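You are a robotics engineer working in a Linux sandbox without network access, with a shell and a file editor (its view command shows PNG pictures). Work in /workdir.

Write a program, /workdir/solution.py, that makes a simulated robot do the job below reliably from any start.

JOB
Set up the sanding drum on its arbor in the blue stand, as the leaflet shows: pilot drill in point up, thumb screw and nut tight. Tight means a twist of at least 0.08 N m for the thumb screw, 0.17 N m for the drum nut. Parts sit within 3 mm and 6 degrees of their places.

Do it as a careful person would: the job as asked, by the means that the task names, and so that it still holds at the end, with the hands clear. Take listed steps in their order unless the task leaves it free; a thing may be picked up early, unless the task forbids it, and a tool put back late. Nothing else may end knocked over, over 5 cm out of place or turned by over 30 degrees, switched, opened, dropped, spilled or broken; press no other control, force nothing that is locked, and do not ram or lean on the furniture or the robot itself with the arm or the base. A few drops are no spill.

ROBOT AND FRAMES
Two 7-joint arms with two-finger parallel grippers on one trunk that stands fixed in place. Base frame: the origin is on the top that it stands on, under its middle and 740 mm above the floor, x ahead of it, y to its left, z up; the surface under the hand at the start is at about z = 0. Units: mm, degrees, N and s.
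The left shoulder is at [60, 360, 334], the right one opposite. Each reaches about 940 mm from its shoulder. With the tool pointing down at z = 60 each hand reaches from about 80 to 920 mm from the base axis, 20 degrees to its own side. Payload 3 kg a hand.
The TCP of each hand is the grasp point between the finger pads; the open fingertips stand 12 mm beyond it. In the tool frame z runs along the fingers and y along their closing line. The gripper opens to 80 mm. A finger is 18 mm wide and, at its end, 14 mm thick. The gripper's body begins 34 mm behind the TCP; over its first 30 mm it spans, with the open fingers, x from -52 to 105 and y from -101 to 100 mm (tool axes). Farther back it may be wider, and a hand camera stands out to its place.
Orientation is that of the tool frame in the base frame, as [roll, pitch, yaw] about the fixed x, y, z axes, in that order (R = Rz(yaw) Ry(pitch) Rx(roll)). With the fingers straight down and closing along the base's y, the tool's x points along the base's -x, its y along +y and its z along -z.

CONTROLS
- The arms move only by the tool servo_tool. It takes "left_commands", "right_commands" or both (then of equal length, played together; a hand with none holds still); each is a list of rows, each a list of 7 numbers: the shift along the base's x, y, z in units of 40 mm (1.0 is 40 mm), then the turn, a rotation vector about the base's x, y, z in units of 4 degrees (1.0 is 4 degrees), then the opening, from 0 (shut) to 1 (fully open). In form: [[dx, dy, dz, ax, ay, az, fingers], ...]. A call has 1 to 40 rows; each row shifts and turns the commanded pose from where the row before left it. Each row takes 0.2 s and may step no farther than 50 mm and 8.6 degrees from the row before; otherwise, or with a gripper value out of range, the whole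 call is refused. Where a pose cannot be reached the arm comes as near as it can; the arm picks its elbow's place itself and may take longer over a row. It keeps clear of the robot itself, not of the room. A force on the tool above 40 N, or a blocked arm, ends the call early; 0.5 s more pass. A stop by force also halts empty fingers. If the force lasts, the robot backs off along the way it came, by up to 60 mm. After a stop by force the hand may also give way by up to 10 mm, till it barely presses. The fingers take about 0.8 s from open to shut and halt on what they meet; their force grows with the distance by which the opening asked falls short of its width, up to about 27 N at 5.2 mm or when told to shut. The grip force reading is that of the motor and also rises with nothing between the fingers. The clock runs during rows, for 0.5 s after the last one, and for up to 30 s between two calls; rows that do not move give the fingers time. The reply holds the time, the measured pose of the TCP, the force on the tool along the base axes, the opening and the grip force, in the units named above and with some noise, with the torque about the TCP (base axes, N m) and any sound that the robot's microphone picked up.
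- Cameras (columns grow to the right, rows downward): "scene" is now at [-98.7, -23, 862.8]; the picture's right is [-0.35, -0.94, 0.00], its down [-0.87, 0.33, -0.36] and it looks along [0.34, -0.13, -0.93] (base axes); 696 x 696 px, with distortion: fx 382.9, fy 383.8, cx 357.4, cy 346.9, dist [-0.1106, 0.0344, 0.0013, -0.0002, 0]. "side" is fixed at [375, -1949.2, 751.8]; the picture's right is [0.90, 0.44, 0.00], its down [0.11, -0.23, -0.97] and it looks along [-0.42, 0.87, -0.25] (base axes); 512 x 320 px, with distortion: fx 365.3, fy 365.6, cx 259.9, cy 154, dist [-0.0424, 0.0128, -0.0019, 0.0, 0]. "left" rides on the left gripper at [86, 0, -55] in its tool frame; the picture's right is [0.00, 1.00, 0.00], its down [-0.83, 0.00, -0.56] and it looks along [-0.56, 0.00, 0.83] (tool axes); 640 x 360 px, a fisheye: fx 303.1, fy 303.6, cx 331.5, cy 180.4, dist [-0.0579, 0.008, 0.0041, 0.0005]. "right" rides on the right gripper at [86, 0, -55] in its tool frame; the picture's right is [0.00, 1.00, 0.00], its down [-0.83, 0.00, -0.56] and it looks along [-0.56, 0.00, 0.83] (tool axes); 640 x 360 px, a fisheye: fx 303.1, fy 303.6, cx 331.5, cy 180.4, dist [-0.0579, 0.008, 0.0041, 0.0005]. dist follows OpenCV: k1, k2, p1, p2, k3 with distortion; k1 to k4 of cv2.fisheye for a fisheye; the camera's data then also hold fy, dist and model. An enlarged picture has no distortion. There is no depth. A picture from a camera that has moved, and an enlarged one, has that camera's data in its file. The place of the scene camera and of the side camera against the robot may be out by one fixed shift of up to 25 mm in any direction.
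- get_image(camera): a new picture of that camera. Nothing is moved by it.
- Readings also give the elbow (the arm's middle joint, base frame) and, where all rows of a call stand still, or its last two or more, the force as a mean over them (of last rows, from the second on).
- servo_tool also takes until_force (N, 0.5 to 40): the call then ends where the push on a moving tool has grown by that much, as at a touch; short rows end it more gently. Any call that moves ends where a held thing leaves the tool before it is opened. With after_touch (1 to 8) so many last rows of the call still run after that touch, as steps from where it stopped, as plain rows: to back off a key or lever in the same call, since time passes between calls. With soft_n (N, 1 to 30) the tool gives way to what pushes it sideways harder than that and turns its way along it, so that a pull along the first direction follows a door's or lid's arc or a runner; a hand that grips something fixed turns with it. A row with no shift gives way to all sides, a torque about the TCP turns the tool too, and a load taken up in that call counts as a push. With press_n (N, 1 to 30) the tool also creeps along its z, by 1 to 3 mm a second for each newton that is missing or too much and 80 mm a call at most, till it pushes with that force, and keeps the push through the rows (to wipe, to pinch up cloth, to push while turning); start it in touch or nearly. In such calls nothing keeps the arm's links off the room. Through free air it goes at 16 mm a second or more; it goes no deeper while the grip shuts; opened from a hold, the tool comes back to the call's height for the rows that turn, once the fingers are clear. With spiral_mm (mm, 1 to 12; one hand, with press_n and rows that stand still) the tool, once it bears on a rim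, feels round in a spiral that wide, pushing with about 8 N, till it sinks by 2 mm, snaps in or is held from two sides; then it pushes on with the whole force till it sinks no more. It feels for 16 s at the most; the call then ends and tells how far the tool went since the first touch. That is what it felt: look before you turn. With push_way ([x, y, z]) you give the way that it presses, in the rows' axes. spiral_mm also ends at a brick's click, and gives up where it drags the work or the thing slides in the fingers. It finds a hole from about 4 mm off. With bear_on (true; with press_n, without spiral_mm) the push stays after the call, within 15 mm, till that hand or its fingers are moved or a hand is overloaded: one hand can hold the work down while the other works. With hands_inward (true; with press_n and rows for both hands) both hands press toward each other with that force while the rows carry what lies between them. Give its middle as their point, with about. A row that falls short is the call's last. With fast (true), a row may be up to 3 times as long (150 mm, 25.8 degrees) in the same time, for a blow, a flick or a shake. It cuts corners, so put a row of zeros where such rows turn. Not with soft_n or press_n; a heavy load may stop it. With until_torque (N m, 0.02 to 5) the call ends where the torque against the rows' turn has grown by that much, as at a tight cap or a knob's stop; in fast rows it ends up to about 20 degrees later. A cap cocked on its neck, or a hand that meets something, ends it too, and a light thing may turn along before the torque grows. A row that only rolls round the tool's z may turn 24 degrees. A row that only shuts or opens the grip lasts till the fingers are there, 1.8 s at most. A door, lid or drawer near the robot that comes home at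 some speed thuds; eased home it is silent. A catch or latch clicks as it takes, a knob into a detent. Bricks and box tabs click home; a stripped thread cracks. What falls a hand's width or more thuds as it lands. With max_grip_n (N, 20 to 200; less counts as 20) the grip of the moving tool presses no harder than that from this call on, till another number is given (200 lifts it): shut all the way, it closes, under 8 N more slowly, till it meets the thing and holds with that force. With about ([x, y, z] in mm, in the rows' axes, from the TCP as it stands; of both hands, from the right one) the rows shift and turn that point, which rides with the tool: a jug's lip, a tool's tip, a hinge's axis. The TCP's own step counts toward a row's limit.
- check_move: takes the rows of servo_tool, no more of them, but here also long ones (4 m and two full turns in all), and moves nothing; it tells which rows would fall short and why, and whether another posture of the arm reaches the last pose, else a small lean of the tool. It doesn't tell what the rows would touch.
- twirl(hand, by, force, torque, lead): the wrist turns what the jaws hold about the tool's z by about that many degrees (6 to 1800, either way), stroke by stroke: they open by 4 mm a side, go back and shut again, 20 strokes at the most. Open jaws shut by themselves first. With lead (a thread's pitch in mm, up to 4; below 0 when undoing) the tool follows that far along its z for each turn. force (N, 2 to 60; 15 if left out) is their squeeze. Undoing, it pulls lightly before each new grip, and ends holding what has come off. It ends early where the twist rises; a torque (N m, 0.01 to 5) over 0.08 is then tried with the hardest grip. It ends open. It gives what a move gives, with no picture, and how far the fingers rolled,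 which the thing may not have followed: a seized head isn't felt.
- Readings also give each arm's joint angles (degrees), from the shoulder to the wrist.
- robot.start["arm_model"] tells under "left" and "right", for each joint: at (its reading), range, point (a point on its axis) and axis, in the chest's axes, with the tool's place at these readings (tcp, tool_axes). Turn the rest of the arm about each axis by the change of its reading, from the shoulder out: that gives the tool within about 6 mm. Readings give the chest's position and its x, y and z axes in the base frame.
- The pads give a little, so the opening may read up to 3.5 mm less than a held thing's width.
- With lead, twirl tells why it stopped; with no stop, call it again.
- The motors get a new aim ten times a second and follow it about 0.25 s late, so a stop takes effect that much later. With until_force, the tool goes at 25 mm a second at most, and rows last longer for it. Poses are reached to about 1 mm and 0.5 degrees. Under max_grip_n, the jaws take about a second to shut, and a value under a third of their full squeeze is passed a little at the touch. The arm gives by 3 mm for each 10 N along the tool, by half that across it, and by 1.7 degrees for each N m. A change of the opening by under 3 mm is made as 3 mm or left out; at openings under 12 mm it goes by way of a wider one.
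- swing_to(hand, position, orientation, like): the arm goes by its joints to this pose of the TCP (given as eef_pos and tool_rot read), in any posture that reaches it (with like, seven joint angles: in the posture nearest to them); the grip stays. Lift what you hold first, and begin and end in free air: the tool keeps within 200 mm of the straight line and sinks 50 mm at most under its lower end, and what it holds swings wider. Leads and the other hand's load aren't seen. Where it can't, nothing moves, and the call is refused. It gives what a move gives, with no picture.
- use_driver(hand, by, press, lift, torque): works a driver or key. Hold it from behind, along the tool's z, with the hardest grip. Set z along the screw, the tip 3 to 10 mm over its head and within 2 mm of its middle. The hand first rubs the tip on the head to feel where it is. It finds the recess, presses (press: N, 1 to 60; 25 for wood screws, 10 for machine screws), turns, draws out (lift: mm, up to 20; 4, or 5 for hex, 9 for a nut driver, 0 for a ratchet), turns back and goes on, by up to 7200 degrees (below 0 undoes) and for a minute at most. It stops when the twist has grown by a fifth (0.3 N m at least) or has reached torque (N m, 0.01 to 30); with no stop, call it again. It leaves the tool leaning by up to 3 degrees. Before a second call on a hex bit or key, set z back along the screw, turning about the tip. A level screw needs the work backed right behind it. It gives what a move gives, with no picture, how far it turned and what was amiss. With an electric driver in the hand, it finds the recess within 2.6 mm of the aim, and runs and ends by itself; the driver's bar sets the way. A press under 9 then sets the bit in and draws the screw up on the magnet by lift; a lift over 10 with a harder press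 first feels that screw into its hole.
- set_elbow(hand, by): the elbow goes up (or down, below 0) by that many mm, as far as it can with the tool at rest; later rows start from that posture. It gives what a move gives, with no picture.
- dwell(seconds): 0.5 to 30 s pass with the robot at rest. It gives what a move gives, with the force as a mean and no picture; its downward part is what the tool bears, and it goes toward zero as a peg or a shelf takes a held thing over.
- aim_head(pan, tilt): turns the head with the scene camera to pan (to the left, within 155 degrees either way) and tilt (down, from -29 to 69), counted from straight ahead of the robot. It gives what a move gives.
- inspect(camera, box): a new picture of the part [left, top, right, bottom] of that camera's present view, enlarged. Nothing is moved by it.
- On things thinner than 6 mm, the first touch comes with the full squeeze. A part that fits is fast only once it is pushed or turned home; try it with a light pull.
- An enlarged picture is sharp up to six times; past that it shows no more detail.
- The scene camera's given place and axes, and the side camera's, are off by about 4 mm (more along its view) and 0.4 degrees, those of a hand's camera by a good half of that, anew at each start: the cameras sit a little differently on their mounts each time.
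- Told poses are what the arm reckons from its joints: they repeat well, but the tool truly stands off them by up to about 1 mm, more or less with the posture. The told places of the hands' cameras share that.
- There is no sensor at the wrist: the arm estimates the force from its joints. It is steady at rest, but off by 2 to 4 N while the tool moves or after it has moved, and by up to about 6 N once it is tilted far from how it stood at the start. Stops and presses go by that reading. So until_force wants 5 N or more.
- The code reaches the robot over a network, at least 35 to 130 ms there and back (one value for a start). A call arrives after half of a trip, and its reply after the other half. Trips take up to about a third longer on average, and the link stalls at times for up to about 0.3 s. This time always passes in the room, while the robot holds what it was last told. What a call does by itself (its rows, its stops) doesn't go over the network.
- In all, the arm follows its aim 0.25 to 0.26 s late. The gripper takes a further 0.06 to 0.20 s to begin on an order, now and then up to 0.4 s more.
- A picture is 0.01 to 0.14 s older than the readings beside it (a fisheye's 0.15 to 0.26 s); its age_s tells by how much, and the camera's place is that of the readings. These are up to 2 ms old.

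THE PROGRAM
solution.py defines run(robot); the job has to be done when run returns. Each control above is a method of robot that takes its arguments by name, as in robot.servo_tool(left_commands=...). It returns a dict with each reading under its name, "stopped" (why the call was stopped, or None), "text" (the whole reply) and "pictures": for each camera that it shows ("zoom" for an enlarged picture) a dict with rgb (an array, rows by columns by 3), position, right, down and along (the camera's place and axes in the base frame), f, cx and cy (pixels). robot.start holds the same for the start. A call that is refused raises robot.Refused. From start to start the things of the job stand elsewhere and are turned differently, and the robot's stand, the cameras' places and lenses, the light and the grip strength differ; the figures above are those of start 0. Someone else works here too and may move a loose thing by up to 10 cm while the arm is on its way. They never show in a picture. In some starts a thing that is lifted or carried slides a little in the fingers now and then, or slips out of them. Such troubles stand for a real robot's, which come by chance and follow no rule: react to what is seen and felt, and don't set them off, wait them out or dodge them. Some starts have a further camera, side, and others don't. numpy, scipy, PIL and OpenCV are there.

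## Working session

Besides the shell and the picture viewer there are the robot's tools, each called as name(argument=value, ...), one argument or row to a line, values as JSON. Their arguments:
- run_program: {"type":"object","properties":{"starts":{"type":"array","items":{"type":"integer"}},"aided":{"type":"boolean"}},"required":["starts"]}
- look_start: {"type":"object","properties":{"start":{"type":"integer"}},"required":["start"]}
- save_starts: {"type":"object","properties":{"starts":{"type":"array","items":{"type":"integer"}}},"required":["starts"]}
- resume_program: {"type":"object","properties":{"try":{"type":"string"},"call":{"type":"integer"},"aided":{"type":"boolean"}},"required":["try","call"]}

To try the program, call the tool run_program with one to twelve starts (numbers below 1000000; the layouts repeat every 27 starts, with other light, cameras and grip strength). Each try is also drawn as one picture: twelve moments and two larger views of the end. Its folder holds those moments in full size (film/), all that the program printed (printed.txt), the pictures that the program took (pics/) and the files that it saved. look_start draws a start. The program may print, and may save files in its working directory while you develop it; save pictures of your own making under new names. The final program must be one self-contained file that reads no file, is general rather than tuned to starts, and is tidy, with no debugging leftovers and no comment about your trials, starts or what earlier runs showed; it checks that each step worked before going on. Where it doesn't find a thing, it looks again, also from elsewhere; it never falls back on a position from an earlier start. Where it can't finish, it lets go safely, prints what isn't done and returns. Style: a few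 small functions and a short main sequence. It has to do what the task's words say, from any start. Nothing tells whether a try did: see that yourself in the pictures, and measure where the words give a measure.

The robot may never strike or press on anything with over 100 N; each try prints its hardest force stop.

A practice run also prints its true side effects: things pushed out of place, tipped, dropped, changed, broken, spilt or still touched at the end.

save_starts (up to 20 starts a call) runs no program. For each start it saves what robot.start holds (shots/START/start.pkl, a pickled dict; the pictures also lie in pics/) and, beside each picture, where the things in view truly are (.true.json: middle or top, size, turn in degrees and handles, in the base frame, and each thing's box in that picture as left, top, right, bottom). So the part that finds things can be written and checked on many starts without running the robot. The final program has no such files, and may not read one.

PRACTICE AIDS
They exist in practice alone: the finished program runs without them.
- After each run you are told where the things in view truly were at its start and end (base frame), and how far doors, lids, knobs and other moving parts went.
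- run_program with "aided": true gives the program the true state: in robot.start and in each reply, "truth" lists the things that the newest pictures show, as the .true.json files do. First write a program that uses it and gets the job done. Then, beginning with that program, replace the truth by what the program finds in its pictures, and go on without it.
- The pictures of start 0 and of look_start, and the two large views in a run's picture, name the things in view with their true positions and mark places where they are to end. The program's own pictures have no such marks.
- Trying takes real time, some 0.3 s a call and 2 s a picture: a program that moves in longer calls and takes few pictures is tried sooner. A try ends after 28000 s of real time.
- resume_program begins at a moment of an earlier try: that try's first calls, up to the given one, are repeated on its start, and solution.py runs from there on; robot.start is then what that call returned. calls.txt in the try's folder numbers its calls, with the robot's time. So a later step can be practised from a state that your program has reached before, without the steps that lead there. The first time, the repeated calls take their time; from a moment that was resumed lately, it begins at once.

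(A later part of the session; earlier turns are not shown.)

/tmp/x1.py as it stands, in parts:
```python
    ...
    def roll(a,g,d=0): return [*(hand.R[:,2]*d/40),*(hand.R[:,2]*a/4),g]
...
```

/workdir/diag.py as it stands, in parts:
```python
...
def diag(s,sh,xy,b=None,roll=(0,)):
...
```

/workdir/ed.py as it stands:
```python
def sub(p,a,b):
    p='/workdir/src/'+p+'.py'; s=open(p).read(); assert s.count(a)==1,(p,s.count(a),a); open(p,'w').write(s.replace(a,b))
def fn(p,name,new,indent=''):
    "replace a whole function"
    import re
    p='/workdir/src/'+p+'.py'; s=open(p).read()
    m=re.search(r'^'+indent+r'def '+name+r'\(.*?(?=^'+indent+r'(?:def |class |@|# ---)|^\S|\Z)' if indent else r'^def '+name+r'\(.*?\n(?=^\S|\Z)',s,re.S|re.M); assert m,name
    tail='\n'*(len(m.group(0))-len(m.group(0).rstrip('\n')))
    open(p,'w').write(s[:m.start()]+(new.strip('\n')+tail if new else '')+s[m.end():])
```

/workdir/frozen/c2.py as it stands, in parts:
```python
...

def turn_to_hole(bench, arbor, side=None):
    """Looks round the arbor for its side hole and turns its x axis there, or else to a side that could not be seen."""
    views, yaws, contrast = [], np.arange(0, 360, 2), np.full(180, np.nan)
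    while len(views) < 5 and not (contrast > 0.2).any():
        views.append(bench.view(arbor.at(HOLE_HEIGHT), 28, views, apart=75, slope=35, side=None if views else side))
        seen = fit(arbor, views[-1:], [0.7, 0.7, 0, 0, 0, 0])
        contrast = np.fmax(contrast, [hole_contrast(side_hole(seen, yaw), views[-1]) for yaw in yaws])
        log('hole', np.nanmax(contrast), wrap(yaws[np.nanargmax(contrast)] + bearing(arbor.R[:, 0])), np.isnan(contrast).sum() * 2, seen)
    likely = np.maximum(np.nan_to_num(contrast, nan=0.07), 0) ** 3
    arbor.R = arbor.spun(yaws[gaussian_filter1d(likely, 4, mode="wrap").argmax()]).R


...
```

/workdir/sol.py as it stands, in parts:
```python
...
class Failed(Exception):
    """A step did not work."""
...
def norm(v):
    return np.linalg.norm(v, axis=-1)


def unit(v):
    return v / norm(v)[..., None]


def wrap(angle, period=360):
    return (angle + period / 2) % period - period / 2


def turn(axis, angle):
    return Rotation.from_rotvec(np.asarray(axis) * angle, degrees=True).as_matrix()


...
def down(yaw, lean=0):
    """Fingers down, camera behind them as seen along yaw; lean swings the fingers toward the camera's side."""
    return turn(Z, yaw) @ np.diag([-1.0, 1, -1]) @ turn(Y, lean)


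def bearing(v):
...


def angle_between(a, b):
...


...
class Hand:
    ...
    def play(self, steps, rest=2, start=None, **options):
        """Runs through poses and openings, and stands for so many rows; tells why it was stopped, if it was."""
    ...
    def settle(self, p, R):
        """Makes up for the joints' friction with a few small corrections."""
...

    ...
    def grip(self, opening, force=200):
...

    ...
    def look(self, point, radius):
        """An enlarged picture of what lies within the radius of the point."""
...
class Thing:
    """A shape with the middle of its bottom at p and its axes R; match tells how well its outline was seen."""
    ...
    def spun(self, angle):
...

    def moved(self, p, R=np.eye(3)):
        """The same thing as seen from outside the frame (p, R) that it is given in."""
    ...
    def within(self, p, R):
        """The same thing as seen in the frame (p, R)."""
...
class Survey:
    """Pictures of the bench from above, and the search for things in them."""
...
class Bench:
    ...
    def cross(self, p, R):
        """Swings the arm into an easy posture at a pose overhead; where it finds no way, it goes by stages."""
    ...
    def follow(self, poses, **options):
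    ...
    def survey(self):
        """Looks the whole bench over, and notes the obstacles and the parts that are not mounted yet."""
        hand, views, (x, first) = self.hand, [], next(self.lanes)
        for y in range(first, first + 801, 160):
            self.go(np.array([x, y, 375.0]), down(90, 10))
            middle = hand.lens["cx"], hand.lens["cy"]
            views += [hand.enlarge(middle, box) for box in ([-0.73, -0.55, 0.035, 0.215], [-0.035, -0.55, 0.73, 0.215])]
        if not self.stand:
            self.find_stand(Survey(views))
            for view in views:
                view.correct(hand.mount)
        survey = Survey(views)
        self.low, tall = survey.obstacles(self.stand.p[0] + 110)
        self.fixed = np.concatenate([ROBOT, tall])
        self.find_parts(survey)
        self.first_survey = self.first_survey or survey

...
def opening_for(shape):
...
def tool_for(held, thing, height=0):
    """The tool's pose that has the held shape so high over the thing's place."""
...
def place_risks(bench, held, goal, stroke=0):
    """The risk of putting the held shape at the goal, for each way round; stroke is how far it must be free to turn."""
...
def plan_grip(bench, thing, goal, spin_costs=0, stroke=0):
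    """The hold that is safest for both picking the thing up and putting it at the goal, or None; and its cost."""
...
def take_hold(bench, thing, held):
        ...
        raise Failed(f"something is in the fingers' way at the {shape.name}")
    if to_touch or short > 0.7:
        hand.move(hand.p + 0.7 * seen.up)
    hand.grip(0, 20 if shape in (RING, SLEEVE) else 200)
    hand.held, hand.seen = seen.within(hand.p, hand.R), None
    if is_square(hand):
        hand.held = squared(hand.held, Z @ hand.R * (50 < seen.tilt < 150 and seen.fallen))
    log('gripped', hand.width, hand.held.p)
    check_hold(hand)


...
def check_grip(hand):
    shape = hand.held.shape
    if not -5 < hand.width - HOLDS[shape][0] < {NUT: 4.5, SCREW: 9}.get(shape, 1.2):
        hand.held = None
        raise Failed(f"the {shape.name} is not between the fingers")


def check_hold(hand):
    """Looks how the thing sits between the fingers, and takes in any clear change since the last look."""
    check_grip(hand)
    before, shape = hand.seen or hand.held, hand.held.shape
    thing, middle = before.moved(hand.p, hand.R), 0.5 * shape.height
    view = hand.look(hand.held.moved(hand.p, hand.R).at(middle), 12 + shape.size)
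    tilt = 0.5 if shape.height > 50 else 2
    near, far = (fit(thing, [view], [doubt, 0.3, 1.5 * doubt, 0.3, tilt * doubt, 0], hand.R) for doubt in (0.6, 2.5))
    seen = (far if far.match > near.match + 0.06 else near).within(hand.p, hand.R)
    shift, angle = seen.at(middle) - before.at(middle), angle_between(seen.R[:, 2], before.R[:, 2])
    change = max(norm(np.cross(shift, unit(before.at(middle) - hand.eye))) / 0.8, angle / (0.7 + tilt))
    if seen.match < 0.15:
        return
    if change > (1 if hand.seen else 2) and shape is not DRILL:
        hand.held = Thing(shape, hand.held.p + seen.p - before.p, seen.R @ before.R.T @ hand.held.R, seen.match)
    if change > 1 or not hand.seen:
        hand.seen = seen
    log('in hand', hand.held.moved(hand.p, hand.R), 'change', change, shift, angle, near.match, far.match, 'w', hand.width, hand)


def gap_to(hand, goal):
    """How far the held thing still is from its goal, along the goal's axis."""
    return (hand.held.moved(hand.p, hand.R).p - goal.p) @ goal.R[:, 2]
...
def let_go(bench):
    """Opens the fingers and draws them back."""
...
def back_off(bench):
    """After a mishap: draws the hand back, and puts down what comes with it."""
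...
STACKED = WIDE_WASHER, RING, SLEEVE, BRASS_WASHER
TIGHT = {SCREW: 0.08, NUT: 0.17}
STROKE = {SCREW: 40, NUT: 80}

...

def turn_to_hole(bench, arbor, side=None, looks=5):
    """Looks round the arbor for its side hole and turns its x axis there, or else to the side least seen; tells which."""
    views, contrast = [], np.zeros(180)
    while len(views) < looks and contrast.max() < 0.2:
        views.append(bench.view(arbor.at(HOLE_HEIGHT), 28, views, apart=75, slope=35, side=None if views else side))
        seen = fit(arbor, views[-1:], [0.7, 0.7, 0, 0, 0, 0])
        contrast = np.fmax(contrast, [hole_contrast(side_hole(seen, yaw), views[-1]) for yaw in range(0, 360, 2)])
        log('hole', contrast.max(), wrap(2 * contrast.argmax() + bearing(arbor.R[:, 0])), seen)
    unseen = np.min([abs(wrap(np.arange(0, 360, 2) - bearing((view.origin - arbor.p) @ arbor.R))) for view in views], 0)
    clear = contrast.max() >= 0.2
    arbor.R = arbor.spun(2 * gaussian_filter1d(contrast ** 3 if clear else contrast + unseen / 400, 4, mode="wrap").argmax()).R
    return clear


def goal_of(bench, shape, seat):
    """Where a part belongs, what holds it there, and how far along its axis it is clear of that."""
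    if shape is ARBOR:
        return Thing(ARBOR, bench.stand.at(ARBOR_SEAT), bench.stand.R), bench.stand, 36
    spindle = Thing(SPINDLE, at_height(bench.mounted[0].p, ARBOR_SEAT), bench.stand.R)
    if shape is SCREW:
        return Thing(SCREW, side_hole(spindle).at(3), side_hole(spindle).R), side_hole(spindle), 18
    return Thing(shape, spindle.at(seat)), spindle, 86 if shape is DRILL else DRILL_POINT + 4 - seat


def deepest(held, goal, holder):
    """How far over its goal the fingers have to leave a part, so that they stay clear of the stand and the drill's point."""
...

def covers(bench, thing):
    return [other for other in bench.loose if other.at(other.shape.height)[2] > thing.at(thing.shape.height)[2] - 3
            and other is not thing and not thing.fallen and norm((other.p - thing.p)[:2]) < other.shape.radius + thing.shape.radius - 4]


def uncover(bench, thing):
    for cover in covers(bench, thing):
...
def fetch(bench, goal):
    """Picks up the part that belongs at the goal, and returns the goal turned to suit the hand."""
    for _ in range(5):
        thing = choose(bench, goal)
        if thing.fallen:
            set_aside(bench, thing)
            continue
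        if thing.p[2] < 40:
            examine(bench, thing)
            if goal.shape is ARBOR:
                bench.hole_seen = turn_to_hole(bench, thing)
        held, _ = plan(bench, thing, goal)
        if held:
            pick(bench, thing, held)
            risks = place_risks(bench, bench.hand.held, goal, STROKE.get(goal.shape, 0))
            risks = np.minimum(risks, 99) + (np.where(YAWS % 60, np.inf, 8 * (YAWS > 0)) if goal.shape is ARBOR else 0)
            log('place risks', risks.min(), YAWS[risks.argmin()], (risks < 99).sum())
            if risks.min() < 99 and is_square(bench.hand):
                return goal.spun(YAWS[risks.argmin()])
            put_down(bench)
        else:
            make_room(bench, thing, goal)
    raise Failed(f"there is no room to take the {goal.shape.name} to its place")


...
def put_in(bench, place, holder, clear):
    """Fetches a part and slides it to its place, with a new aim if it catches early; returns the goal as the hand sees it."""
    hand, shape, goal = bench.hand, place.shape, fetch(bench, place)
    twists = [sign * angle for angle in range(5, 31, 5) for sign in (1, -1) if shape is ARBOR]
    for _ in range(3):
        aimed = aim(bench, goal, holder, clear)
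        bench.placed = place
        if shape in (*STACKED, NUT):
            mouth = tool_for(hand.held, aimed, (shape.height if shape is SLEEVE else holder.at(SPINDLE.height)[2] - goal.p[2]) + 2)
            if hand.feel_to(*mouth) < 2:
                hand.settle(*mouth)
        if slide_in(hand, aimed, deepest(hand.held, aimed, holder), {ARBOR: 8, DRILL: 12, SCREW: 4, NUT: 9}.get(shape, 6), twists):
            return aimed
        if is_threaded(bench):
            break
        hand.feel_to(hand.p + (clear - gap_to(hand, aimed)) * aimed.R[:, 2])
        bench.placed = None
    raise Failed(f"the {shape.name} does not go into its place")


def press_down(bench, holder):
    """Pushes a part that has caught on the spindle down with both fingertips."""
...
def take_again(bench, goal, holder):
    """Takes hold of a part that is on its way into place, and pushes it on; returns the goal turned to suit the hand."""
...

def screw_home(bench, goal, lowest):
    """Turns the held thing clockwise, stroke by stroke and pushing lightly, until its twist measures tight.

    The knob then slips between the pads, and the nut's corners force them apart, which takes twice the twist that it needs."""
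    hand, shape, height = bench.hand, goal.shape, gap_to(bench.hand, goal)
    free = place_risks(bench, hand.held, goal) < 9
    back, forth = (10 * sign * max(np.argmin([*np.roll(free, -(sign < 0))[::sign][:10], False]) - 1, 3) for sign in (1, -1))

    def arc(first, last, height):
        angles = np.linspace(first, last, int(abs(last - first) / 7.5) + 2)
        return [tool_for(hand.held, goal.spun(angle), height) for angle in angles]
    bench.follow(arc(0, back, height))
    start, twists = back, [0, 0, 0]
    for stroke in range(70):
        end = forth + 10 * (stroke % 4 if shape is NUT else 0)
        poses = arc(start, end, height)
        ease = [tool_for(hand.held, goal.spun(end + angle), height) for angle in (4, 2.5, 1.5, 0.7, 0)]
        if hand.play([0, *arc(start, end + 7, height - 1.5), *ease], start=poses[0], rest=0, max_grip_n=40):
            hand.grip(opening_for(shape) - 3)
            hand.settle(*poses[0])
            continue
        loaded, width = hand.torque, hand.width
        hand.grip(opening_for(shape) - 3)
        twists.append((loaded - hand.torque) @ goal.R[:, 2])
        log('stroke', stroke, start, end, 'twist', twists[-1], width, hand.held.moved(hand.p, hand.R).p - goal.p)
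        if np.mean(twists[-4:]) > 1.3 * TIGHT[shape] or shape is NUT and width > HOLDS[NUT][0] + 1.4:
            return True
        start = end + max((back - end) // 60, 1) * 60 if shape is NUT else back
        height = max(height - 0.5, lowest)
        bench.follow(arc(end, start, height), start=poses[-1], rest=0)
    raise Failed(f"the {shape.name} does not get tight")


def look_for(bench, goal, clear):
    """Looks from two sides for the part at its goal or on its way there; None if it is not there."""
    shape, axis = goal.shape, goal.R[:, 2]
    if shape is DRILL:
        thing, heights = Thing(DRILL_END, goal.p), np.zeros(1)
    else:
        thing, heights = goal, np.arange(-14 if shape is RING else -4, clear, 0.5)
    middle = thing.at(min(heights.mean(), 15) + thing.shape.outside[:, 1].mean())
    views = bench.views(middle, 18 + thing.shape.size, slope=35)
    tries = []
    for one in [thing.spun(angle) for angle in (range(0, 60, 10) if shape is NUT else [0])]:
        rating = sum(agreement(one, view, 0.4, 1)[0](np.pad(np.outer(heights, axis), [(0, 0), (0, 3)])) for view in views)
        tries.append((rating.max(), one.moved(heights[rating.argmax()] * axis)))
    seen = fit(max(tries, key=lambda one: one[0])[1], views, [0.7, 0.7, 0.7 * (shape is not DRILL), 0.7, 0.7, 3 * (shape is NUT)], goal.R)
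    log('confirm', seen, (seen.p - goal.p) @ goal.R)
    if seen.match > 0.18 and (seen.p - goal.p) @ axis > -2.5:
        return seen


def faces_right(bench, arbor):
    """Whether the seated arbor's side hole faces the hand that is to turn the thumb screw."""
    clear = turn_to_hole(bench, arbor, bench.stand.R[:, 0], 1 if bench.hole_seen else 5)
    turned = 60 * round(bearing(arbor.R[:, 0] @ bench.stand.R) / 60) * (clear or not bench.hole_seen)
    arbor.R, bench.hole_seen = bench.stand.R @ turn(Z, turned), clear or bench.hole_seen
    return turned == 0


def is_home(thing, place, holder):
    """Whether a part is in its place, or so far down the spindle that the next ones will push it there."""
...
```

```bash
cd /workdir && cut -c1-200 logs/g1_2.txt | head -150
```

```text
9s c5 v-1 STEP clear_the_stand
49s c39 v17 stands [0.49 0.53 0.39 0.34 0.58 0.57] -92.16
49s c39 v17 stand <stand [ 355.2 -134.6    0. ] t0.0 m0.00> [ 0.06  0.86 -2.48  0.06  0.08 -0.02]
49s c39 v17 found <washer [ 448.7 -197.    -1.1] t0.6 m0.96 err[-0.2 -0.  -1.6] T(t0 y118)>
49s c39 v17 found <washer [395.9 136.5  -0.8] t0.8 m0.93 err[-0.1  0.5 -1.3] T(t0 y81)>
49s c39 v17 found <screw [305.1  10.1  22. ] t0.2 m0.88 err[0.2 0.1 0. ] T(t0 y90)>
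49s c39 v17 found <nut [ 433.6 -290.1   -0.6] t6.9 m0.84 err[ 0.1  0.5 -1.1] T(t0 y-2)>
49s c39 v17 found <sleeve [ 255.7 -145.7   -1. ] t0.3 m0.76 err[ 0.8  0.3 -1. ] T(t0 y-97)>
49s c39 v17 found <ring [ 156.2 -153.7   -1.3] t0.6 m0.69 err[ 0.3  0.2 -1.3] T(t0 y82)>
49s c39 v17 found <ring [ 291.7 -240.7   -1.3] t3.1 m0.68 err[ 0.   0.1 -1.3] T(t0 y-49)>
49s c39 v17 found <arbor [274.4 -82.   -1.1] t0.3 m0.66 err[-0.3  0.9 -1.1] T(t0 y160)>
49s c39 v17 found <ring [440.7 -93.7  -1.3] t2.3 m0.62 err[ 0.5  0.1 -1.3] T(t0 y6)>
86s c43 v19 rod 0.29 0.10
86s c43 v19 found <drill [305.2  60.    4. ] t0.2 m0.71 err[0.3 0.2 0. ] T(t0 y90)>
86s c43 v19 plan brass washer 6.52 25.00
86s c43 v19 plan wide washer 0.19 0.00
86s c43 v19 plan drum nut 0.05 0.00
86s c43 v19 plan sanding sleeve 9.65 30.00
86s c43 v19 plan rubber ring 7.64 30.00
86s c43 v19 plan rubber ring 12.04 35.00
86s c43 v19 plan rubber ring 8.13 25.00
86s c43 v19 STEP mount sanding arbor 0
120s c47 v21 examined <arbor [274.7 -82.2  -0.3] t0.1 m0.56 err[-0.2  0.8 -0.3] T(t0 y160)>
122s c49 v22 hole 0.06 -32.00 <arbor [274.4 -82.6   0. ] t0.0 m0.44 err[-0.6  0.4  0. ] T(t0 y160)>
131s c53 v23 hole 0.14 172.00 <arbor [275.  -82.2   0. ] t0.0 m0.36 err[0.  0.8 0. ] T(t0 y160)>
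135s c55 v24 hole 0.43 160.00 <arbor [274.7 -82.4   0. ] t0.0 m0.35 err[-0.3  0.6  0. ] T(t0 y160)>
135s c55 v24 plan sanding arbor 0.48 0.00
140s c58 v25 last look <arbor [274.6 -82.2   0. ] t0.0 m0.52 err[-0.4  0.8 -0. ] T(t0 y160)> 0.93 [-0.31 -0.03  0.  ]
145s c61 v25 short 0.60 F [-0.1  0.   2. ] M [-0.04 -0.14  0.07]
147s c62 v25 gripped 15.70 [  0.16   0.   102.6 ]
147s c63 v26 in hand <arbor [274.8 -82.2  -0. ] t0.0 m0.52 err[-0.2 -0.2 -0. ] T(t0 y160)> change 0.25 [-0.54 -0.03  0.96] 0.11 0.47 0.48 w 15.70 TRUE[-0.1  0.4 47.6]
149s c64 v26 place risks 0.00 0 5
157s c68 v27 in hand <arbor [355.5 -83.2  99. ] t0.1 m0.52 err[-0.4 -0.3  0. ] T(t0 y-91)> change 0.62 [-0.58 -0.37  0.18] 0.17 0.45 0.46 w 15.70 TRUE[-0.2 -0.3 47.6]
157s c69 v28 holder <stand [ 355.4 -134.     0. ] t0.0 m0.38> [0.16 0.59 0.  ]
167s c75 v28 stopped stopped in row 13 (right hand): the force on the tool changed by as much as [ 355.7 -134.3  157.8] F [-0.2  0.5 -0.7] M [-0.05 -0.04 -0.12]
167s c75 v28 slid 1.70 F [-0.2  0.5 -0.7] M [-0.05 -0.04 -0.12]
176s c81 v30 confirm <arbor [ 355.5 -134.6   54.5] t0.1 m0.57 err[ 0.6  0.4 -0.5] T(t0 y-91)> [-0.05  0.34 -0.46]
180s c83 v31 hole 0.45 -88.98 <arbor [ 355.4 -134.5   54.5] t0.1 m0.36 err[ 0.5  0.5 -0.5] T(t0 y-91)>
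180s c83 v31 STEP mount pilot drill 34
190s c89 v33 examined <drill [305.1  61.2   4. ] t0.5 m0.33 err[0.3 0.7 0. ] T(t0 y90)>
190s c89 v33 plan pilot drill 0.00 0.00
196s c92 v34 last look <drill [304.6  61.3   4. ] t0.5 m0.34 err[-0.2  0.8  0. ] T(t0 y90)> 1.04 [-0.54  0.16  0.  ]
204s c97 v34 short -0.81 F [-0.6  0.4  1.2] M [-0.09 -0.19  0.06]
206s c98 v34 gripped 5.40 [-0.21  0.   90.3 ]
206s c99 v35 in hand <drill [304.9  61.3   4. ] t0.5 m0.34 err[ 0.1 -0.1  0. ] T(t0 y90)> change 16.12 [-8.54 -0.43 -9.74] 2.55 0.34 0.41 w 5.40 TRUE[-0.3 -0.1 35.3]
208s c100 v35 place risks 0.00 0 29
214s c104 v36 in hand <drill [ 304.9 -134.8  183.8] t0.1 m0.34 err[ 0.   0.1 -0.2] T(t0 y90)> change 0.65 [ 0.53 -0.19  0.18] 0.20 0.46 0.48 w 5.40 TRUE[-0.2  0.2 35.1]
214s c105 v37 holder <spindle [ 354.8 -134.5   55. ] t0.0 m0.57 err[-0.2  0.5  0. ] T(t0 y-91)> [-0.71  0.06  0.  ]
226s c111 v37 stopped stopped in row 26 (right hand): the force on the tool changed by as much as [ 355.2 -134.8  179.3] F [-0.5  1.1  3.6] M [-0.1  -0.2   0.12]
226s c111 v37 slid 1.51 F [-0.5  1.1  3.6] M [-0.1  -0.2   0.12]
234s c117 v39 confirm <drill [ 355.2 -135.1   89. ] t0.1 m0.31 err[ 0.3 -0.   0. ] T(t0 y90)> [-0.32 -0.53  0.  ]
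234s c117 v39 STEP mount thumb screw 42
244s c123 v41 examined <screw [305.2  10.4  22. ] t0.5 m0.64 err[0.2 0.5 0. ] T(t0 y90)>
244s c123 v41 plan thumb screw 4.85 0.00
252s c126 v42 last look <screw [304.2  10.1  22. ] t0.5 m0.51 err[-0.7  0.2  0. ] T(t0 y90)> 0.79 [-0.98 -0.3   0.01]
260s c131 v42 short 0.19 F [-0.8  0.8  2.1] M [-0.03 -0.14  0.01]
261s c132 v42 gripped 16.70 [ 0.71  0.   26.81]
261s c133 v43 in hand <screw [304.5  10.7  22. ] t0.5 m0.51 err[-0.4 -0.2  0. ] T(t0 y90)> change 0.18 [-0.57  0.    0.65] 0.45 0.38 0.38 w 16.70 TRUE[ 0.3  0.  14.8]
263s c134 v43 place risks 0.00 340 3
271s c138 v44 in hand <screw [ 355.2 -163.1   96. ] t90.0 m0.51 y-91 err[-0.  -0.1 -0. ] T(t90 y-1)> change 0.37 [-0.01 -0.04  0.39] 0.35 0.50 0.50 w 16.70 TRUE[ 0.8  0.  14.9]
271s c139 v45 holder <hole [ 355.4 -134.6   97.2] t90.0 m0.47 y-91 err[0.4 0.4 0.2] T(t0 y-91)> [-0.15  0.    0.22]
280s c145 v45 stopped stopped in row 9 (right hand): the force on the tool changed by as much as  [ 354.7 -168.2   96.2] F [ 0.  -2.  -1.6] M [ 0.05 -0.23  0.41]
280s c145 v45 slid 1.33 F [ 0.  -2.  -1.6] M [ 0.05 -0.23  0.41]
287s c148 v45 stroke 0 30 -30 twist 0.01 17.00 [ 0.16 -3.34 -0.14]
295s c151 v45 stroke 1 30 -30 twist -0.05 16.70 [ 0.09 -3.43 -0.16]
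303s c154 v45 stroke 2 30 -30 twist 0.01 16.50 [-0.11 -2.94 -0.27]
312s c157 v45 stroke 3 30 -30 twist 0.01 17.00 [ 0.04 -2.44 -0.47]
319s c160 v45 stroke 4 30 -30 twist -0.00 16.70 [ 0.53 -2.24  0.03]
327s c163 v45 stroke 5 30 -30 twist 0.06 17.00 [ 0.   -2.93 -0.21]
335s c166 v45 stroke 6 30 -30 twist 0.01 17.00 [-0.25 -2.24 -0.1 ]
343s c169 v45 stroke 7 30 -30 twist 0.02 16.70 [-0.03 -2.13 -0.44]
351s c172 v45 stroke 8 30 -30 twist 0.01 17.00 [ 0.21 -2.44  0.06]
359s c175 v45 stroke 9 30 -30 twist 0.01 17.00 [-0.   -2.14 -0.08]
367s c178 v45 stroke 10 30 -30 twist -0.00 16.70 [-0.04 -2.03 -0.34]
375s c181 v45 stroke 11 30 -30 twist -0.00 17.00 [-0.11 -2.54 -0.05]
383s c184 v45 stroke 12 30 -30 twist 0.00 17.00 [ 0.08 -2.74 -0.15]
391s c187 v45 stroke 13 30 -30 twist 0.01 16.70 [ 0.22 -2.53 -0.12]
399s c190 v45 stroke 14 30 -30 twist 0.02 17.00 [ 0.13 -2.84 -0.42]
407s c193 v45 stroke 15 30 -30 twist -0.03 17.00 [ 0.5  -2.34 -0.32]
415s c196 v45 stroke 16 30 -30 twist 0.02 16.70 [ 0.06 -2.43  0.18]
423s c199 v45 stroke 17 30 -30 twist 0.12 17.00 [ 0.51 -2.34  0.18]
431s c202 v45 stroke 18 30 -30 twist 0.11 17.00 [ 0.35 -1.94 -0.18]
439s c205 v45 stroke 19 30 -30 twist 0.15 17.00 [ 0.49 -3.14 -0.  ]
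447s c208 v45 stroke 20 30 -30 twist 0.21 17.00 [ 0.49 -3.04  0.02]
463s c216 v47 confirm <screw [ 355.  -138.1   95.7] t89.6 m0.61 y-91 err[-0.1  0.9 -1.2] T(t90 y-1)> [ 1.25 -0.46  0.53]
463s c216 v47 STEP mount wide washer 58.50
474s c222 v49 examined <washer [396.  136.6  -0. ] t0.8 m0.56 err[ 0.   0.6 -0.5] T(t0 y81)>
474s c222 v49 plan wide washer 0.40 0.00
486s c225 v50 last look <washer [396.6 136.5   0. ] t0.0 m0.46 err[ 0.6  0.5 -0.5] T(t0 y81)> 0.85 [ 0.58 -0.14  0.  ]
493s c230 v50 short -0.21 F [ 0.5 -0.9  4.4] M [-0.18 -0.11  0.08]
496s c232 v50 gripped 45.60 [-0.28  0.   12.1 ]
496s c233 v51 in hand <washer [396.5 137.1   0. ] t0.0 m0.46 err[ 0.5  0.1 -0.5] T(t0 y81)> change 0.19 [-0.72 -0.13  0.66] 0.05 0.42 0.43 w 45.60 TRUE[-0.7  0.2 10.1]
498s c234 v51 place risks 0.00 0 29
504s c238 v52 in hand <washer [ 306.1 -121.3  211.8] t0.3 m0.46 err[ 0.1 -0.3  0.3] T(t0 y82)> change 0.39 [-0.28 -0.19  0.53] 0.27 0.55 0.55 w 45.60 TRUE[-0.4 -0.3 10.9]
504s c239 v53 holder <spindle [ 354.7 -134.5   55. ] t0.0 m0.29 err[-0.3  0.5  0. ] T(t0 y-91)> [-0.84  0.05  0.  ]
522s c250 v53 slid -0.00 F [ 0.3  0.3 -0.3] M [ 0.02 -0.02  0.12]
534s c258 v55 confirm <washer [ 355.4 -134.4  113.4] t0.1 m0.56 err[ 0.4  0.6 -1.1] T(t0 y81)> [-0.16  0.16 -0.06]
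534s c258 v55 STEP mount rubber ring 61.50
553s c266 v57 examined <ring [ 156.4 -153.8    0.1] t0.8 m0.42 err[0.3 0.2 0.1] T(t0 y82)>
553s c266 v57 plan rubber ring 9.76 25.00
566s c271 v58 last look <ring [ 156.1 -154.     0. ] t0.0 m0.29 err[ 0.1 -0.   0. ] T(t0 y82)> 0.68 [-0.16 -0.17  0.  ]
574s c276 v58 short 0.07 F [-0.7  0.9  1.2] M [ 0.04 -0.15  0.  ]
576s c277 v58 gripped 34.00 [-4.97  0.   15.66]
576s c278 v59 in hand <ring [ 156.  -153.6    0. ] t0.0 m0.29 err[-0.   0.4 -0. ] T(t0 y83)> change 0.09 [-1.37 -0.04  1.07] 0.25 0.24 0.25 w 34.00 TRUE[-2.2 -0.3 10.3]
578s c279 v59 place risks 0.00 0 27
584s c283 v60 in hand <ring [ 376.8 -116.   211.1] t0.1 m0.29 err[-0.2 -0.   0.1] T(t0 y83)> change 0.46 [-0.31 -0.06  0.68] 0.46 0.31 0.31 w 34.00 TRUE[-2.6 -0.1 10.2]
584s c284 v61 holder <spindle [ 355.4 -134.7   55. ] t0.0 m0.27 err[0.4 0.3 0. ] T(t0 y-90)> [-0.2  -0.09  0.  ]
598s c292 v61 slid -0.04 F [-0.8 -0.1  2.2] M [ 0.05 -0.26 -0.03]
610s c300 v63 confirm <ring [ 355.4 -135.   116.1] t0.2 m0.33 err[ 0.4  0.  -0.9] T(t0 y78)> [-0.17 -0.43 -0.36]
610s c300 v63 STEP mount rubber ring 73.50
620s c306 v65 examined <ring [ 292.  -240.5    0.2] t0.7 m0.43 err[-0.1  0.4  0.2] T(t0 y-49)>
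620s c306 v65 plan rubber ring 11.90 40.00
634s c311 v66 last look <ring [ 291.5 -240.1    0. ] t0.0 m0.32 err[-0.5  0.9  0. ] T(t0 y-49)> 0.77 [-0.42  0.47  0.  ]
641s c315 v66 short -0.28 F [ 0.4  0.7 -0.5] M [-0.1  -0.04  0.21]
643s c316 v66 gripped 34.00 [-9.22  0.   13.94]
643s c317 v67 in hand <ring [ 292.  -240.1   -0. ] t0.0 m0.32 err[-0.   0.9 -0. ] T(t0 y-49)> change 0.62 [-0.7   0.15  1.07] 0.49 0.22 0.23 w 34.00 TRUE[-5.9 -0.5  8.9]
645s c318 v67 place risks 0.00 0 27
651s c322 v68 in hand <ring [ 373.  -156.2  211.4] t0.3 m0.32 err[ 0.  -0.2 -0.6] T(t0 y-50)> change 0.35 [-0.8  -0.17  0.84] 0.28 0.27 0.28 w 34.00 TRUE[-4.9  0.1  9. ]
651s c323 v69 holder <spindle [ 354.9 -134.5   55. ] t0.0 m0.50 err[-0.1  0.5  0. ] T(t0 y-90)> [-0.66  0.04  0.  ]
665s c331 v69 slid -0.24 F [ 0.7 -0.1  0.3] M [-0.3  -0.11  0.12]
680s c339 v71 confirm <ring [ 355.2 -134.8  128.3] t0.4 m0.31 err[ 0.2  0.2 -0.7] T(t0 y-54)> [-0.35 -0.19 -0.17]
680s c339 v71 STEP mount rubber ring 85.50
694s c347 v73 examined <ring [440.5 -93.9  -0.4] t0.3 m0.34 err[ 0.5  0.1 -0.4] T(t0 y6)>
694s c347 v73 plan rubber ring 6.24 20.00
706s c352 v74 last look <ring [440.2 -93.9   0. ] t0.0 m0.27 err[ 0.2  0.1 -0. ] T(t0 y6)> 0.82 [-0.32  0.05  0.  ]
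715s c357 v74 short 0.33 F [ 1.4 -0.4  1.3] M [-0.09  0.1   0.13]
717s c358 v74 gripped 34.30 [-3.43  0.   16.42]
717s c359 v75 in hand <ring [440.4 -93.7  -0. ] t0.0 m0.27 err[-0.6  0.3 -0. ] T(t0 y6)> change 0.45 [-1.03 -0.08  1.21] 0.38 0.19 0.19 w 34.30 TRUE[-2.  -0.1 10.6]
719s c360 v75 place risks 0.00 0 28
724s c364 v76 in hand <ring [ 381.9 -143.6  210.5] t0.2 m0.27 err[-0.1  0.4 -0.5] T(t0 y6)> change 0.54 [-0.79  0.42  0.73] 0.53 0.27 0.30 w 34.30 TRUE[-1.4 -0.4 10.2]
724s c365 v77 holder <spindle [ 355.1 -134.4   55. ] t0.0 m0.37 err[0.1 0.6 0. ] T(t0 y-90)> [-0.41  0.14  0.  ]
736s c372 v77 slid -0.02 F [-0.2 -0.1  1.7] M [ 0.02 -0.06  0.17]
748s c380 v79 confirm <ring [ 355.4 -134.4  140.1] t0.3 m0.29 err[ 0.4  0.6 -0.9] T(t0 y6)> [-0.13  0.18 -0.39]
748s c380 v79 STEP mount sanding sleeve 61.50
758s c386 v81 examined <sleeve [ 255.5 -145.9   -0.9] t0.3 m0.73 err[ 0.6  0.2 -0.9] T(t0 y-97)>
758s c386 v81 plan sanding sleeve 9.01 30.00
770s c391 v82 last look <sleeve [ 256. -146.    0.] t0.0 m0.50 err[1. 0. 0.] T(t0 y-97)> 0.75 [ 0.22 -0.2   0.  ]
778s c396 v82 short -0.10 F [-0.8  1.7  3.5] M [ 0.09 -0.1   0.07]
780s c397 v82 gripped 41.90 [-19.01   0.    36.14]
780s c398 v83 in hand <sleeve [ 255.7 -146.    -0. ] t0.0 m0.50 err[ 0.7 -0.  -0. ] T(t0 y-97)> change 0.61 [-1.68 -0.12  1.92] 0.38 0.52 0.58 w 41.90 TRUE[-10.3   0.5  20.4]
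782s c399 v83 place risks 0.00 0 27
787s c403 v84 in hand <sleeve [ 338.7 -112.1  210.9] t0.3 m0.50 err[-0.3  0.1 -0.1] T(t0 y-97)> change 0.33 [ 0.29 -0.09  0.09] 0.31 0.59 0.59 w 41.90 TRUE[-9.7 -0.3 20.6]
787s c404 v85 holder <spindle [ 355.1 -134.5   55. ] t0.0 m0.39 err[0.1 0.5 0. ] T(t0 y-90)> [-0.48  0.1   0.  ]
804s c415 v85 stopped stopped in row 7 (right hand): the force on the tool changed by as much as  [ 354.3 -133.5  179.6] F [0.6 1.  0.7] M [0.1  0.01 0.  ]
804s c415 v85 slid 18.05 F [0.6 1.  0.7] M [0.1  0.01 0.  ]
824s c416 v85 twisted None -7.35
836s c424 v87 confirm <sleeve [ 354.8 -133.6  115.9] t0.1 m0.61 err[-0.2  0.4 -1.1] T(t0 y-101)> [-0.76  0.95 -0.61]
836s c424 v87 STEP mount brass washer 97.50
842s c428 v89 examined <washer [ 448.8 -197.     0. ] t1.4 m0.78 err[-0.2  0.1 -0.5] T(t0 y118)>
842s c428 v89 plan brass washer 5.99 20.00
```

```bash
cd /workdir && cat > /tmp/e.py <<'EOF'
from ed import *
# arbor turn
fn('f_steps','plan','''
def spin_costs(shape):
    """The arbor goes in six ways; one that is not the right one has to be made up for later."""
    return np.where(YAWS % 60, np.inf, 8 * abs(wrap(YAWS)) / 60) if shape is ARBOR else 0


def plan(bench, thing, goal):
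    """The best hold for taking the thing to its goal, and its cost."""
    return plan_grip(bench, thing, goal, spin_costs(thing.shape), STROKE.get(thing.shape, 0))
''')
sub('f_steps','''            risks = place_risks(bench, bench.hand.held, goal, STROKE.get(goal.shape, 0))
            risks = np.minimum(risks, 99) + (np.where(YAWS % 60, np.inf, 8 * (YAWS > 0)) if goal.shape is ARBOR else 0)
''','''            risks = place_risks(bench, bench.hand.held, goal, STROKE.get(goal.shape, 0)) + spin_costs(goal.shape)
''')
sub('f_steps','''        bench.placed = place
        if shape in (*STACKED, NUT):''','''        bench.placed = goal
        if shape in (*STACKED, NUT):''')
sub('f_steps','''def turn_to_hole(bench, arbor, side=None, looks=5):''','''def turn_to_hole(bench, arbor, side=None):''')
sub('f_steps','len(views) < looks and','len(views) < 5 and')
fn('f_steps','faces_right','''
def faces_right(bench, arbor):
    """Whether the seated arbor's side hole faces the hand that is to turn the thumb screw."""
    expected = arbor.R[:, 0]
    clear = turn_to_hole(bench, arbor, expected)
    turned = 60 * round(bearing((expected if bench.hole_seen and not clear else arbor.R[:, 0]) @ bench.stand.R) / 60)
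    arbor.R, bench.hole_seen = bench.stand.R @ turn(Z, turned), clear or bench.hole_seen
    return turned == 0
''')
# drill
sub('f_steps','86 if shape is DRILL','110 if shape is DRILL')
sub('f_steps','DRILL: 12, SCREW: 4','DRILL: 40, SCREW: 4')
# memory
sub('d_bench','self.first_survey = self.first_survey or survey','self.first_survey = self.first_survey or Survey(views)')
# covers
fn('f_steps','covers','''
def covers(bench, thing):
    """The parts that lie on a thing."""
    return [other for other in bench.loose if (other.p[2], other.shape.height) > (thing.p[2], thing.shape.height)
            and not thing.fallen and norm((other.p - thing.p)[:2]) < other.shape.radius + thing.shape.radius - 4]
''')
sub('e_handling','''    if not -5 < hand.width - HOLDS[shape][0] <''','''    if hand.opening or not -5 < hand.width - HOLDS[shape][0] <''')
fn('e_handling','check_hold','''
def check_hold(hand):
    """Looks how the thing sits between the fingers, and takes in any clear change since the last look; it may have slid down."""
    check_grip(hand)
    shape, middle = hand.held.shape, 0.5 * hand.held.shape.height
    squeezed = np.diag([1, min((hand.width + 1.2) / HOLDS[shape][0], 1), 1])
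    before = hand.seen or hand.held.moved(np.zeros(3), squeezed)
    view = hand.look(hand.held.moved(hand.p, hand.R).at(middle), 12 + shape.size)
    tilt, axes = 0.5 if shape.height > 50 else 2, hand.R if shape is SCREW else down(bearing(hand.R[:, 1]) - 90)
    near, far = (fit(before.moved(hand.p, hand.R), [view], [doubt if shape is SCREW else 0.6, 0.3, 1.5 * doubt, 0.3, tilt * doubt, 0], axes)
                 for doubt in (0.6, 2.5))
    seen = (far if far.match > max(near.match + 0.06, 0.3) else near).within(hand.p, hand.R)
    shift, angle = seen.at(middle) - before.at(middle), angle_between(seen.R[:, 2], before.R[:, 2])
    change = max(norm(np.cross(shift, unit(before.at(middle) - hand.eye))) / 0.8, angle / (0.7 + tilt))
    if seen.match < 0.15:
        return
    if change > (1 if hand.seen else 2) and shape is not DRILL:
        hand.held = Thing(shape, hand.held.p + seen.p - before.p, seen.R @ np.linalg.inv(before.R) @ hand.held.R, seen.match)
    if change > 1 or not hand.seen:
        hand.seen = seen
    log('in hand', hand.held.moved(hand.p, hand.R), 'change', change, shift, angle, near.match, far.match, 'w', hand.width, hand)
''')
fn('f_steps','screw_home','''
def screw_home(bench, goal, lowest):
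    """Turns the held thing clockwise, stroke by stroke and pushing lightly, until it is tight.

    The knob then slips between the pads at the twist that is measured; the nut's corners force them apart, at twice its twist."""
    hand, shape, height = bench.hand, goal.shape, gap_to(bench.hand, goal)
    free = place_risks(bench, hand.held, goal) < 9
    back, forth = (10 * sign * max(np.argmin([*np.roll(free, -(sign < 0))[::sign][:10], False]) - 1, 3) for sign in (1, -1))

    def arc(first, last, height):
        angles = np.linspace(first, last, int(abs(last - first) / 7.5) + 2)
        return [tool_for(hand.held, goal.spun(angle), height) for angle in angles]
    bench.follow(arc(0, back, height))
    start, turned, twists = back, 0, []
    for stroke in range(70):
        end = forth + 10 * (stroke % 4 if shape is NUT else 0)
        poses = arc(start, end, height)
        hand.play([0], rest=0, max_grip_n=40)
        gripped = hand.width
        stopped = hand.play([*arc(start, end, height - 1.5)[:-1], poses[-1]], start=poses[0], rest=0)
        loaded, forced = hand.torque, hand.width - gripped
        hand.grip(opening_for(shape) - 3)
        if stopped:
            hand.settle(*poses[0])
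            continue
        turned, twists = turned + start - end, [*twists, (loaded - hand.torque) @ goal.R[:, 2]]
        log('stroke', stroke, start, end, 'twist', twists[-1], gripped, forced, hand.held.moved(hand.p, hand.R).p - goal.p)
        if forced > 1.2 if shape is NUT else turned > 1800 and np.mean(twists[-6:]) > SCREW_TWIST:
            return True
        start = end + max((back - end) // 60, 1) * 60 if shape is NUT else back
        height = max(height - 0.5, lowest)
        bench.follow(arc(end, start, height), start=poses[-1], rest=0)
    raise Failed(f"the {shape.name} does not get tight")
''')
sub('f_steps','''TIGHT = {SCREW: 0.08, NUT: 0.17}
STROKE = {SCREW: 40, NUT: 80}''','''STROKE, SCREW_TWIST = {SCREW: 40, NUT: 80}, 0.08''')
sub('f_steps','''    shape, axis = goal.shape, goal.R[:, 2]
    if shape is DRILL:''','''    shape, axis, goal = goal.shape, goal.R[:, 2], goal.spun(bearing(bench.placed.R[:, 0] @ goal.R))
    if shape is DRILL:''')
fn('f_steps','mount','''
def check_place(bench, place, holder, clear):
    """The part as it is seen at or near its place, or None; one that may hang on the spindle is pushed down first."""
    seen = look_for(bench, place, clear)
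    if place.shape in STACKED and not (seen and is_home(seen, place, holder)) or place.shape is NUT and not seen:
        press_down(bench, holder)
        seen = look_for(bench, place, clear)
    return seen


def mount(bench, shape, seat):
    """One step of the leaflet, checked by looking, and tried anew after each mishap."""
    place, holder, clear = goal_of(bench, shape, seat)
    bench.tried, lost, tight = [], False, False
    for _ in range(14):
        try:
            if bench.placed:
                bench.placed = check_place(bench, place, holder, clear)
                lost = not bench.placed
            if bench.placed and is_home(bench.placed, place, holder) and (tight or shape not in STROKE):
                if shape is not ARBOR or faces_right(bench, bench.placed):
                    bench.mounted, bench.placed = [*bench.mounted, bench.placed], None
                    return
                bench.loose, bench.placed = [*bench.loose, bench.placed], None
            if lost:
                bench.survey()
                lost = False
            if not (bench.placed and shape in STACKED):
                goal = take_again(bench, place, holder) if bench.placed else put_in(bench, place, holder, clear)
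                tight = shape in STROKE and screw_home(bench, goal, deepest(bench.hand.held, goal, holder))
                let_go(bench)
        except Failed as failure:
            print("Trying again:", failure)
            back_off(bench)
            lost = not bench.placed
    raise Failed(f"the {shape.name} could not be mounted")
''')
EOF
cp -r src src_g1; python3 /tmp/e.py; grep -n "TIGHT" src/*.py; cat /tmp/c1.txt /tmp/c2.txt; grep -h " stroke " logs/g1_2.txt logs/g1_5.txt logs/g1_9.txt | awk '{print $5,$6,$7,$9,$10}' | tr '\n' ';' | cut -c1-2600; python3 summ.py g1 3 | cut -c1-150
```

```text
0 30 -30 0.01 17.00;1 30 -30 -0.05 16.70;2 30 -30 0.01 16.50;3 30 -30 0.01 17.00;4 30 -30 -0.00 16.70;5 30 -30 0.06 17.00;6 30 -30 0.01 17.00;7 30 -30 0.02 16.70;8 30 -30 0.01 17.00;9 30 -30 0.01 17.00;10 30 -30 -0.00 16.70;11 30 -30 -0.00 17.00;12 30 -30 0.00 17.00;13 30 -30 0.01 16.70;14 30 -30 0.02 17.00;15 30 -30 -0.03 17.00;16 30 -30 0.02 16.70;17 30 -30 0.12 17.00;18 30 -30 0.11 17.00;19 30 -30 0.15 17.00;20 30 -30 0.21 17.00;0 90 -70 -0.01 23.50;1 50 -60 0.02 26.70;0 90 -90 -0.01 23.50;1 90 -80 0.20 23.50;2 40 -70 -0.06 23.50;3 50 -60 0.00 23.50;4 60 -90 -0.17 23.50;5 90 -80 0.09 23.50;6 40 -70 0.10 23.50;7 50 -60 0.09 23.50;8 60 -90 0.17 23.50;9 90 -80 0.28 25.90;0 40 -30 0.01 16.70;1 40 -30 -0.00 16.70;2 40 -30 -0.01 16.70;3 40 -30 0.01 16.70;4 40 -30 0.06 17.00;5 40 -30 0.01 17.00;6 40 -30 0.01 17.00;7 40 -30 -0.00 17.00;8 40 -30 0.01 17.00;9 40 -30 0.00 16.50;10 40 -30 0.01 16.50;11 40 -30 0.02 16.50;12 40 -30 0.01 17.00;13 40 -30 0.01 17.00;14 40 -30 -0.00 17.00;15 40 -30 0.16 17.00;16 40 -30 0.11 17.00;17 40 -30 -0.10 17.00;18 40 -30 0.15 17.00;19 40 -30 0.17 17.00;20 40 -30 0.12 17.00;21 40 -30 0.11 17.00;0 90 -90 -0.05 23.50;1 90 -80 0.14 23.50;2 40 -70 0.03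 23.50;3 50 -60 0.01 23.50;4 60 -90 0.07 23.50;5 90 -80 0.07 23.50;6 40 -70 -0.02 23.50;7 50 -60 0.07 23.50;8 60 -90 0.13 23.50;9 90 -80 0.12 23.50;10 40 -70 0.14 26.50;0 30 -30 -0.03 16.60;1 30 -30 -0.06 16.60;2 30 -30 0.03 16.60;3 30 -30 -0.02 16.60;4 30 -30 -0.01 16.60;5 30 -30 -0.00 16.60;6 30 -30 0.01 16.60;7 30 -30 0.04 16.60;8 30 -30 0.02 16.60;9 30 -30 0.00 16.60;10 30 -30 0.01 16.60;11 30 -30 0.02 16.60;12 30 -30 -0.01 16.60;13 30 -30 -0.16 16.60;14 30 -30 0.00 16.30;15 30 -30 -0.01 16.60;16 30 -30 0.03 16.30;17 30 -30 0.17 16.00;18 30 -30 0.21 16.60;19 30 -30 0.31 16.60;0 90 -70 -0.02 23.00;1 50 -60 -0.17 23.40;2 60 -50 0.03 23.00;3 70 -40 0.04 23.40;4 80 -70 -0.01 23.40;5 50 -60 0.08 23.00;6 60 -50 -0.21 23.00;7 70 -40 0.16 23.00;8 80 -70 -0.02 23.40;9 50 -60 -0.23 23.40;10 60 -50 -0.05 23.00;11 70 -40 0.08 23.00;12 80 -70 0.02 26.20;
g1_1 DONE 1424s strokes 25 spirals 4 refused 0
     129s c48 v22 [clr] the rubber ring has moved
     252s [clr] put down nut
     674s c297 v79 [widwas] no wide washer was found
g1_2 DONE 1174s strokes 33 spirals 2 refused 0
g1_5 DONE 1056s strokes 33 spirals 1 refused 0
g1_8 NOT DONE 1899s strokes 17 spirals 3 refused 0
     651s c313 v67 [rubrin] the rubber ring does not go into its place
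     711s c341 v83 [rubrin] the rubber ring cannot be gripped
     775s c365 v97 [rubrin] the rubber ring is not where it was seen
g1_9 DONE 1516s strokes 33 spirals 2 refused 0
     152s [clr] put down nut
     205s [clr] put down ring
     591s c283 v62 [widwas] row 5 : the held thing left the tool; the commanded pose is now the measured one
g1_11 NOT DONE 480s c233 v85 found <ring [ 328.2 -751.8   24.4] t100.6 m0.5 strokes 0 spirals 0 refused 0
     173s c72 v28 [sanarb] row 4 : the held thing left the tool; the commanded pose is now the measured one
g1_12 DONE 1087s strokes 30 spirals 1 refused 0
g1_14 DONE 2229s strokes 83 spirals 1 refused 0
     856s c352 v43 [thuscr] the thumb screw does not get tight
     938s c386 v57 [thuscr] the thumb screw is not where it was seen
     1025s c419 v72 [thuscr] something is in the fingers' way at the thumb screw
g1_15 DONE 1671s strokes 31 spirals 4 refused 0
     145s [clr] put down nut
     540s c257 v56 [widwas] row 4 : the held thing left the tool; the commanded pose is now the measured one
     562s c277 v68 [widwas] no wide washer was found
g1_16 NOT DONE 1262s strokes 18 spirals 2 refused 0
     473s c224 v49 [widwas] no wide washer was found
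     498s c248 v63 [widwas] no wide washer was found
     554s c272 v77 [widwas] no wide washer was found
```

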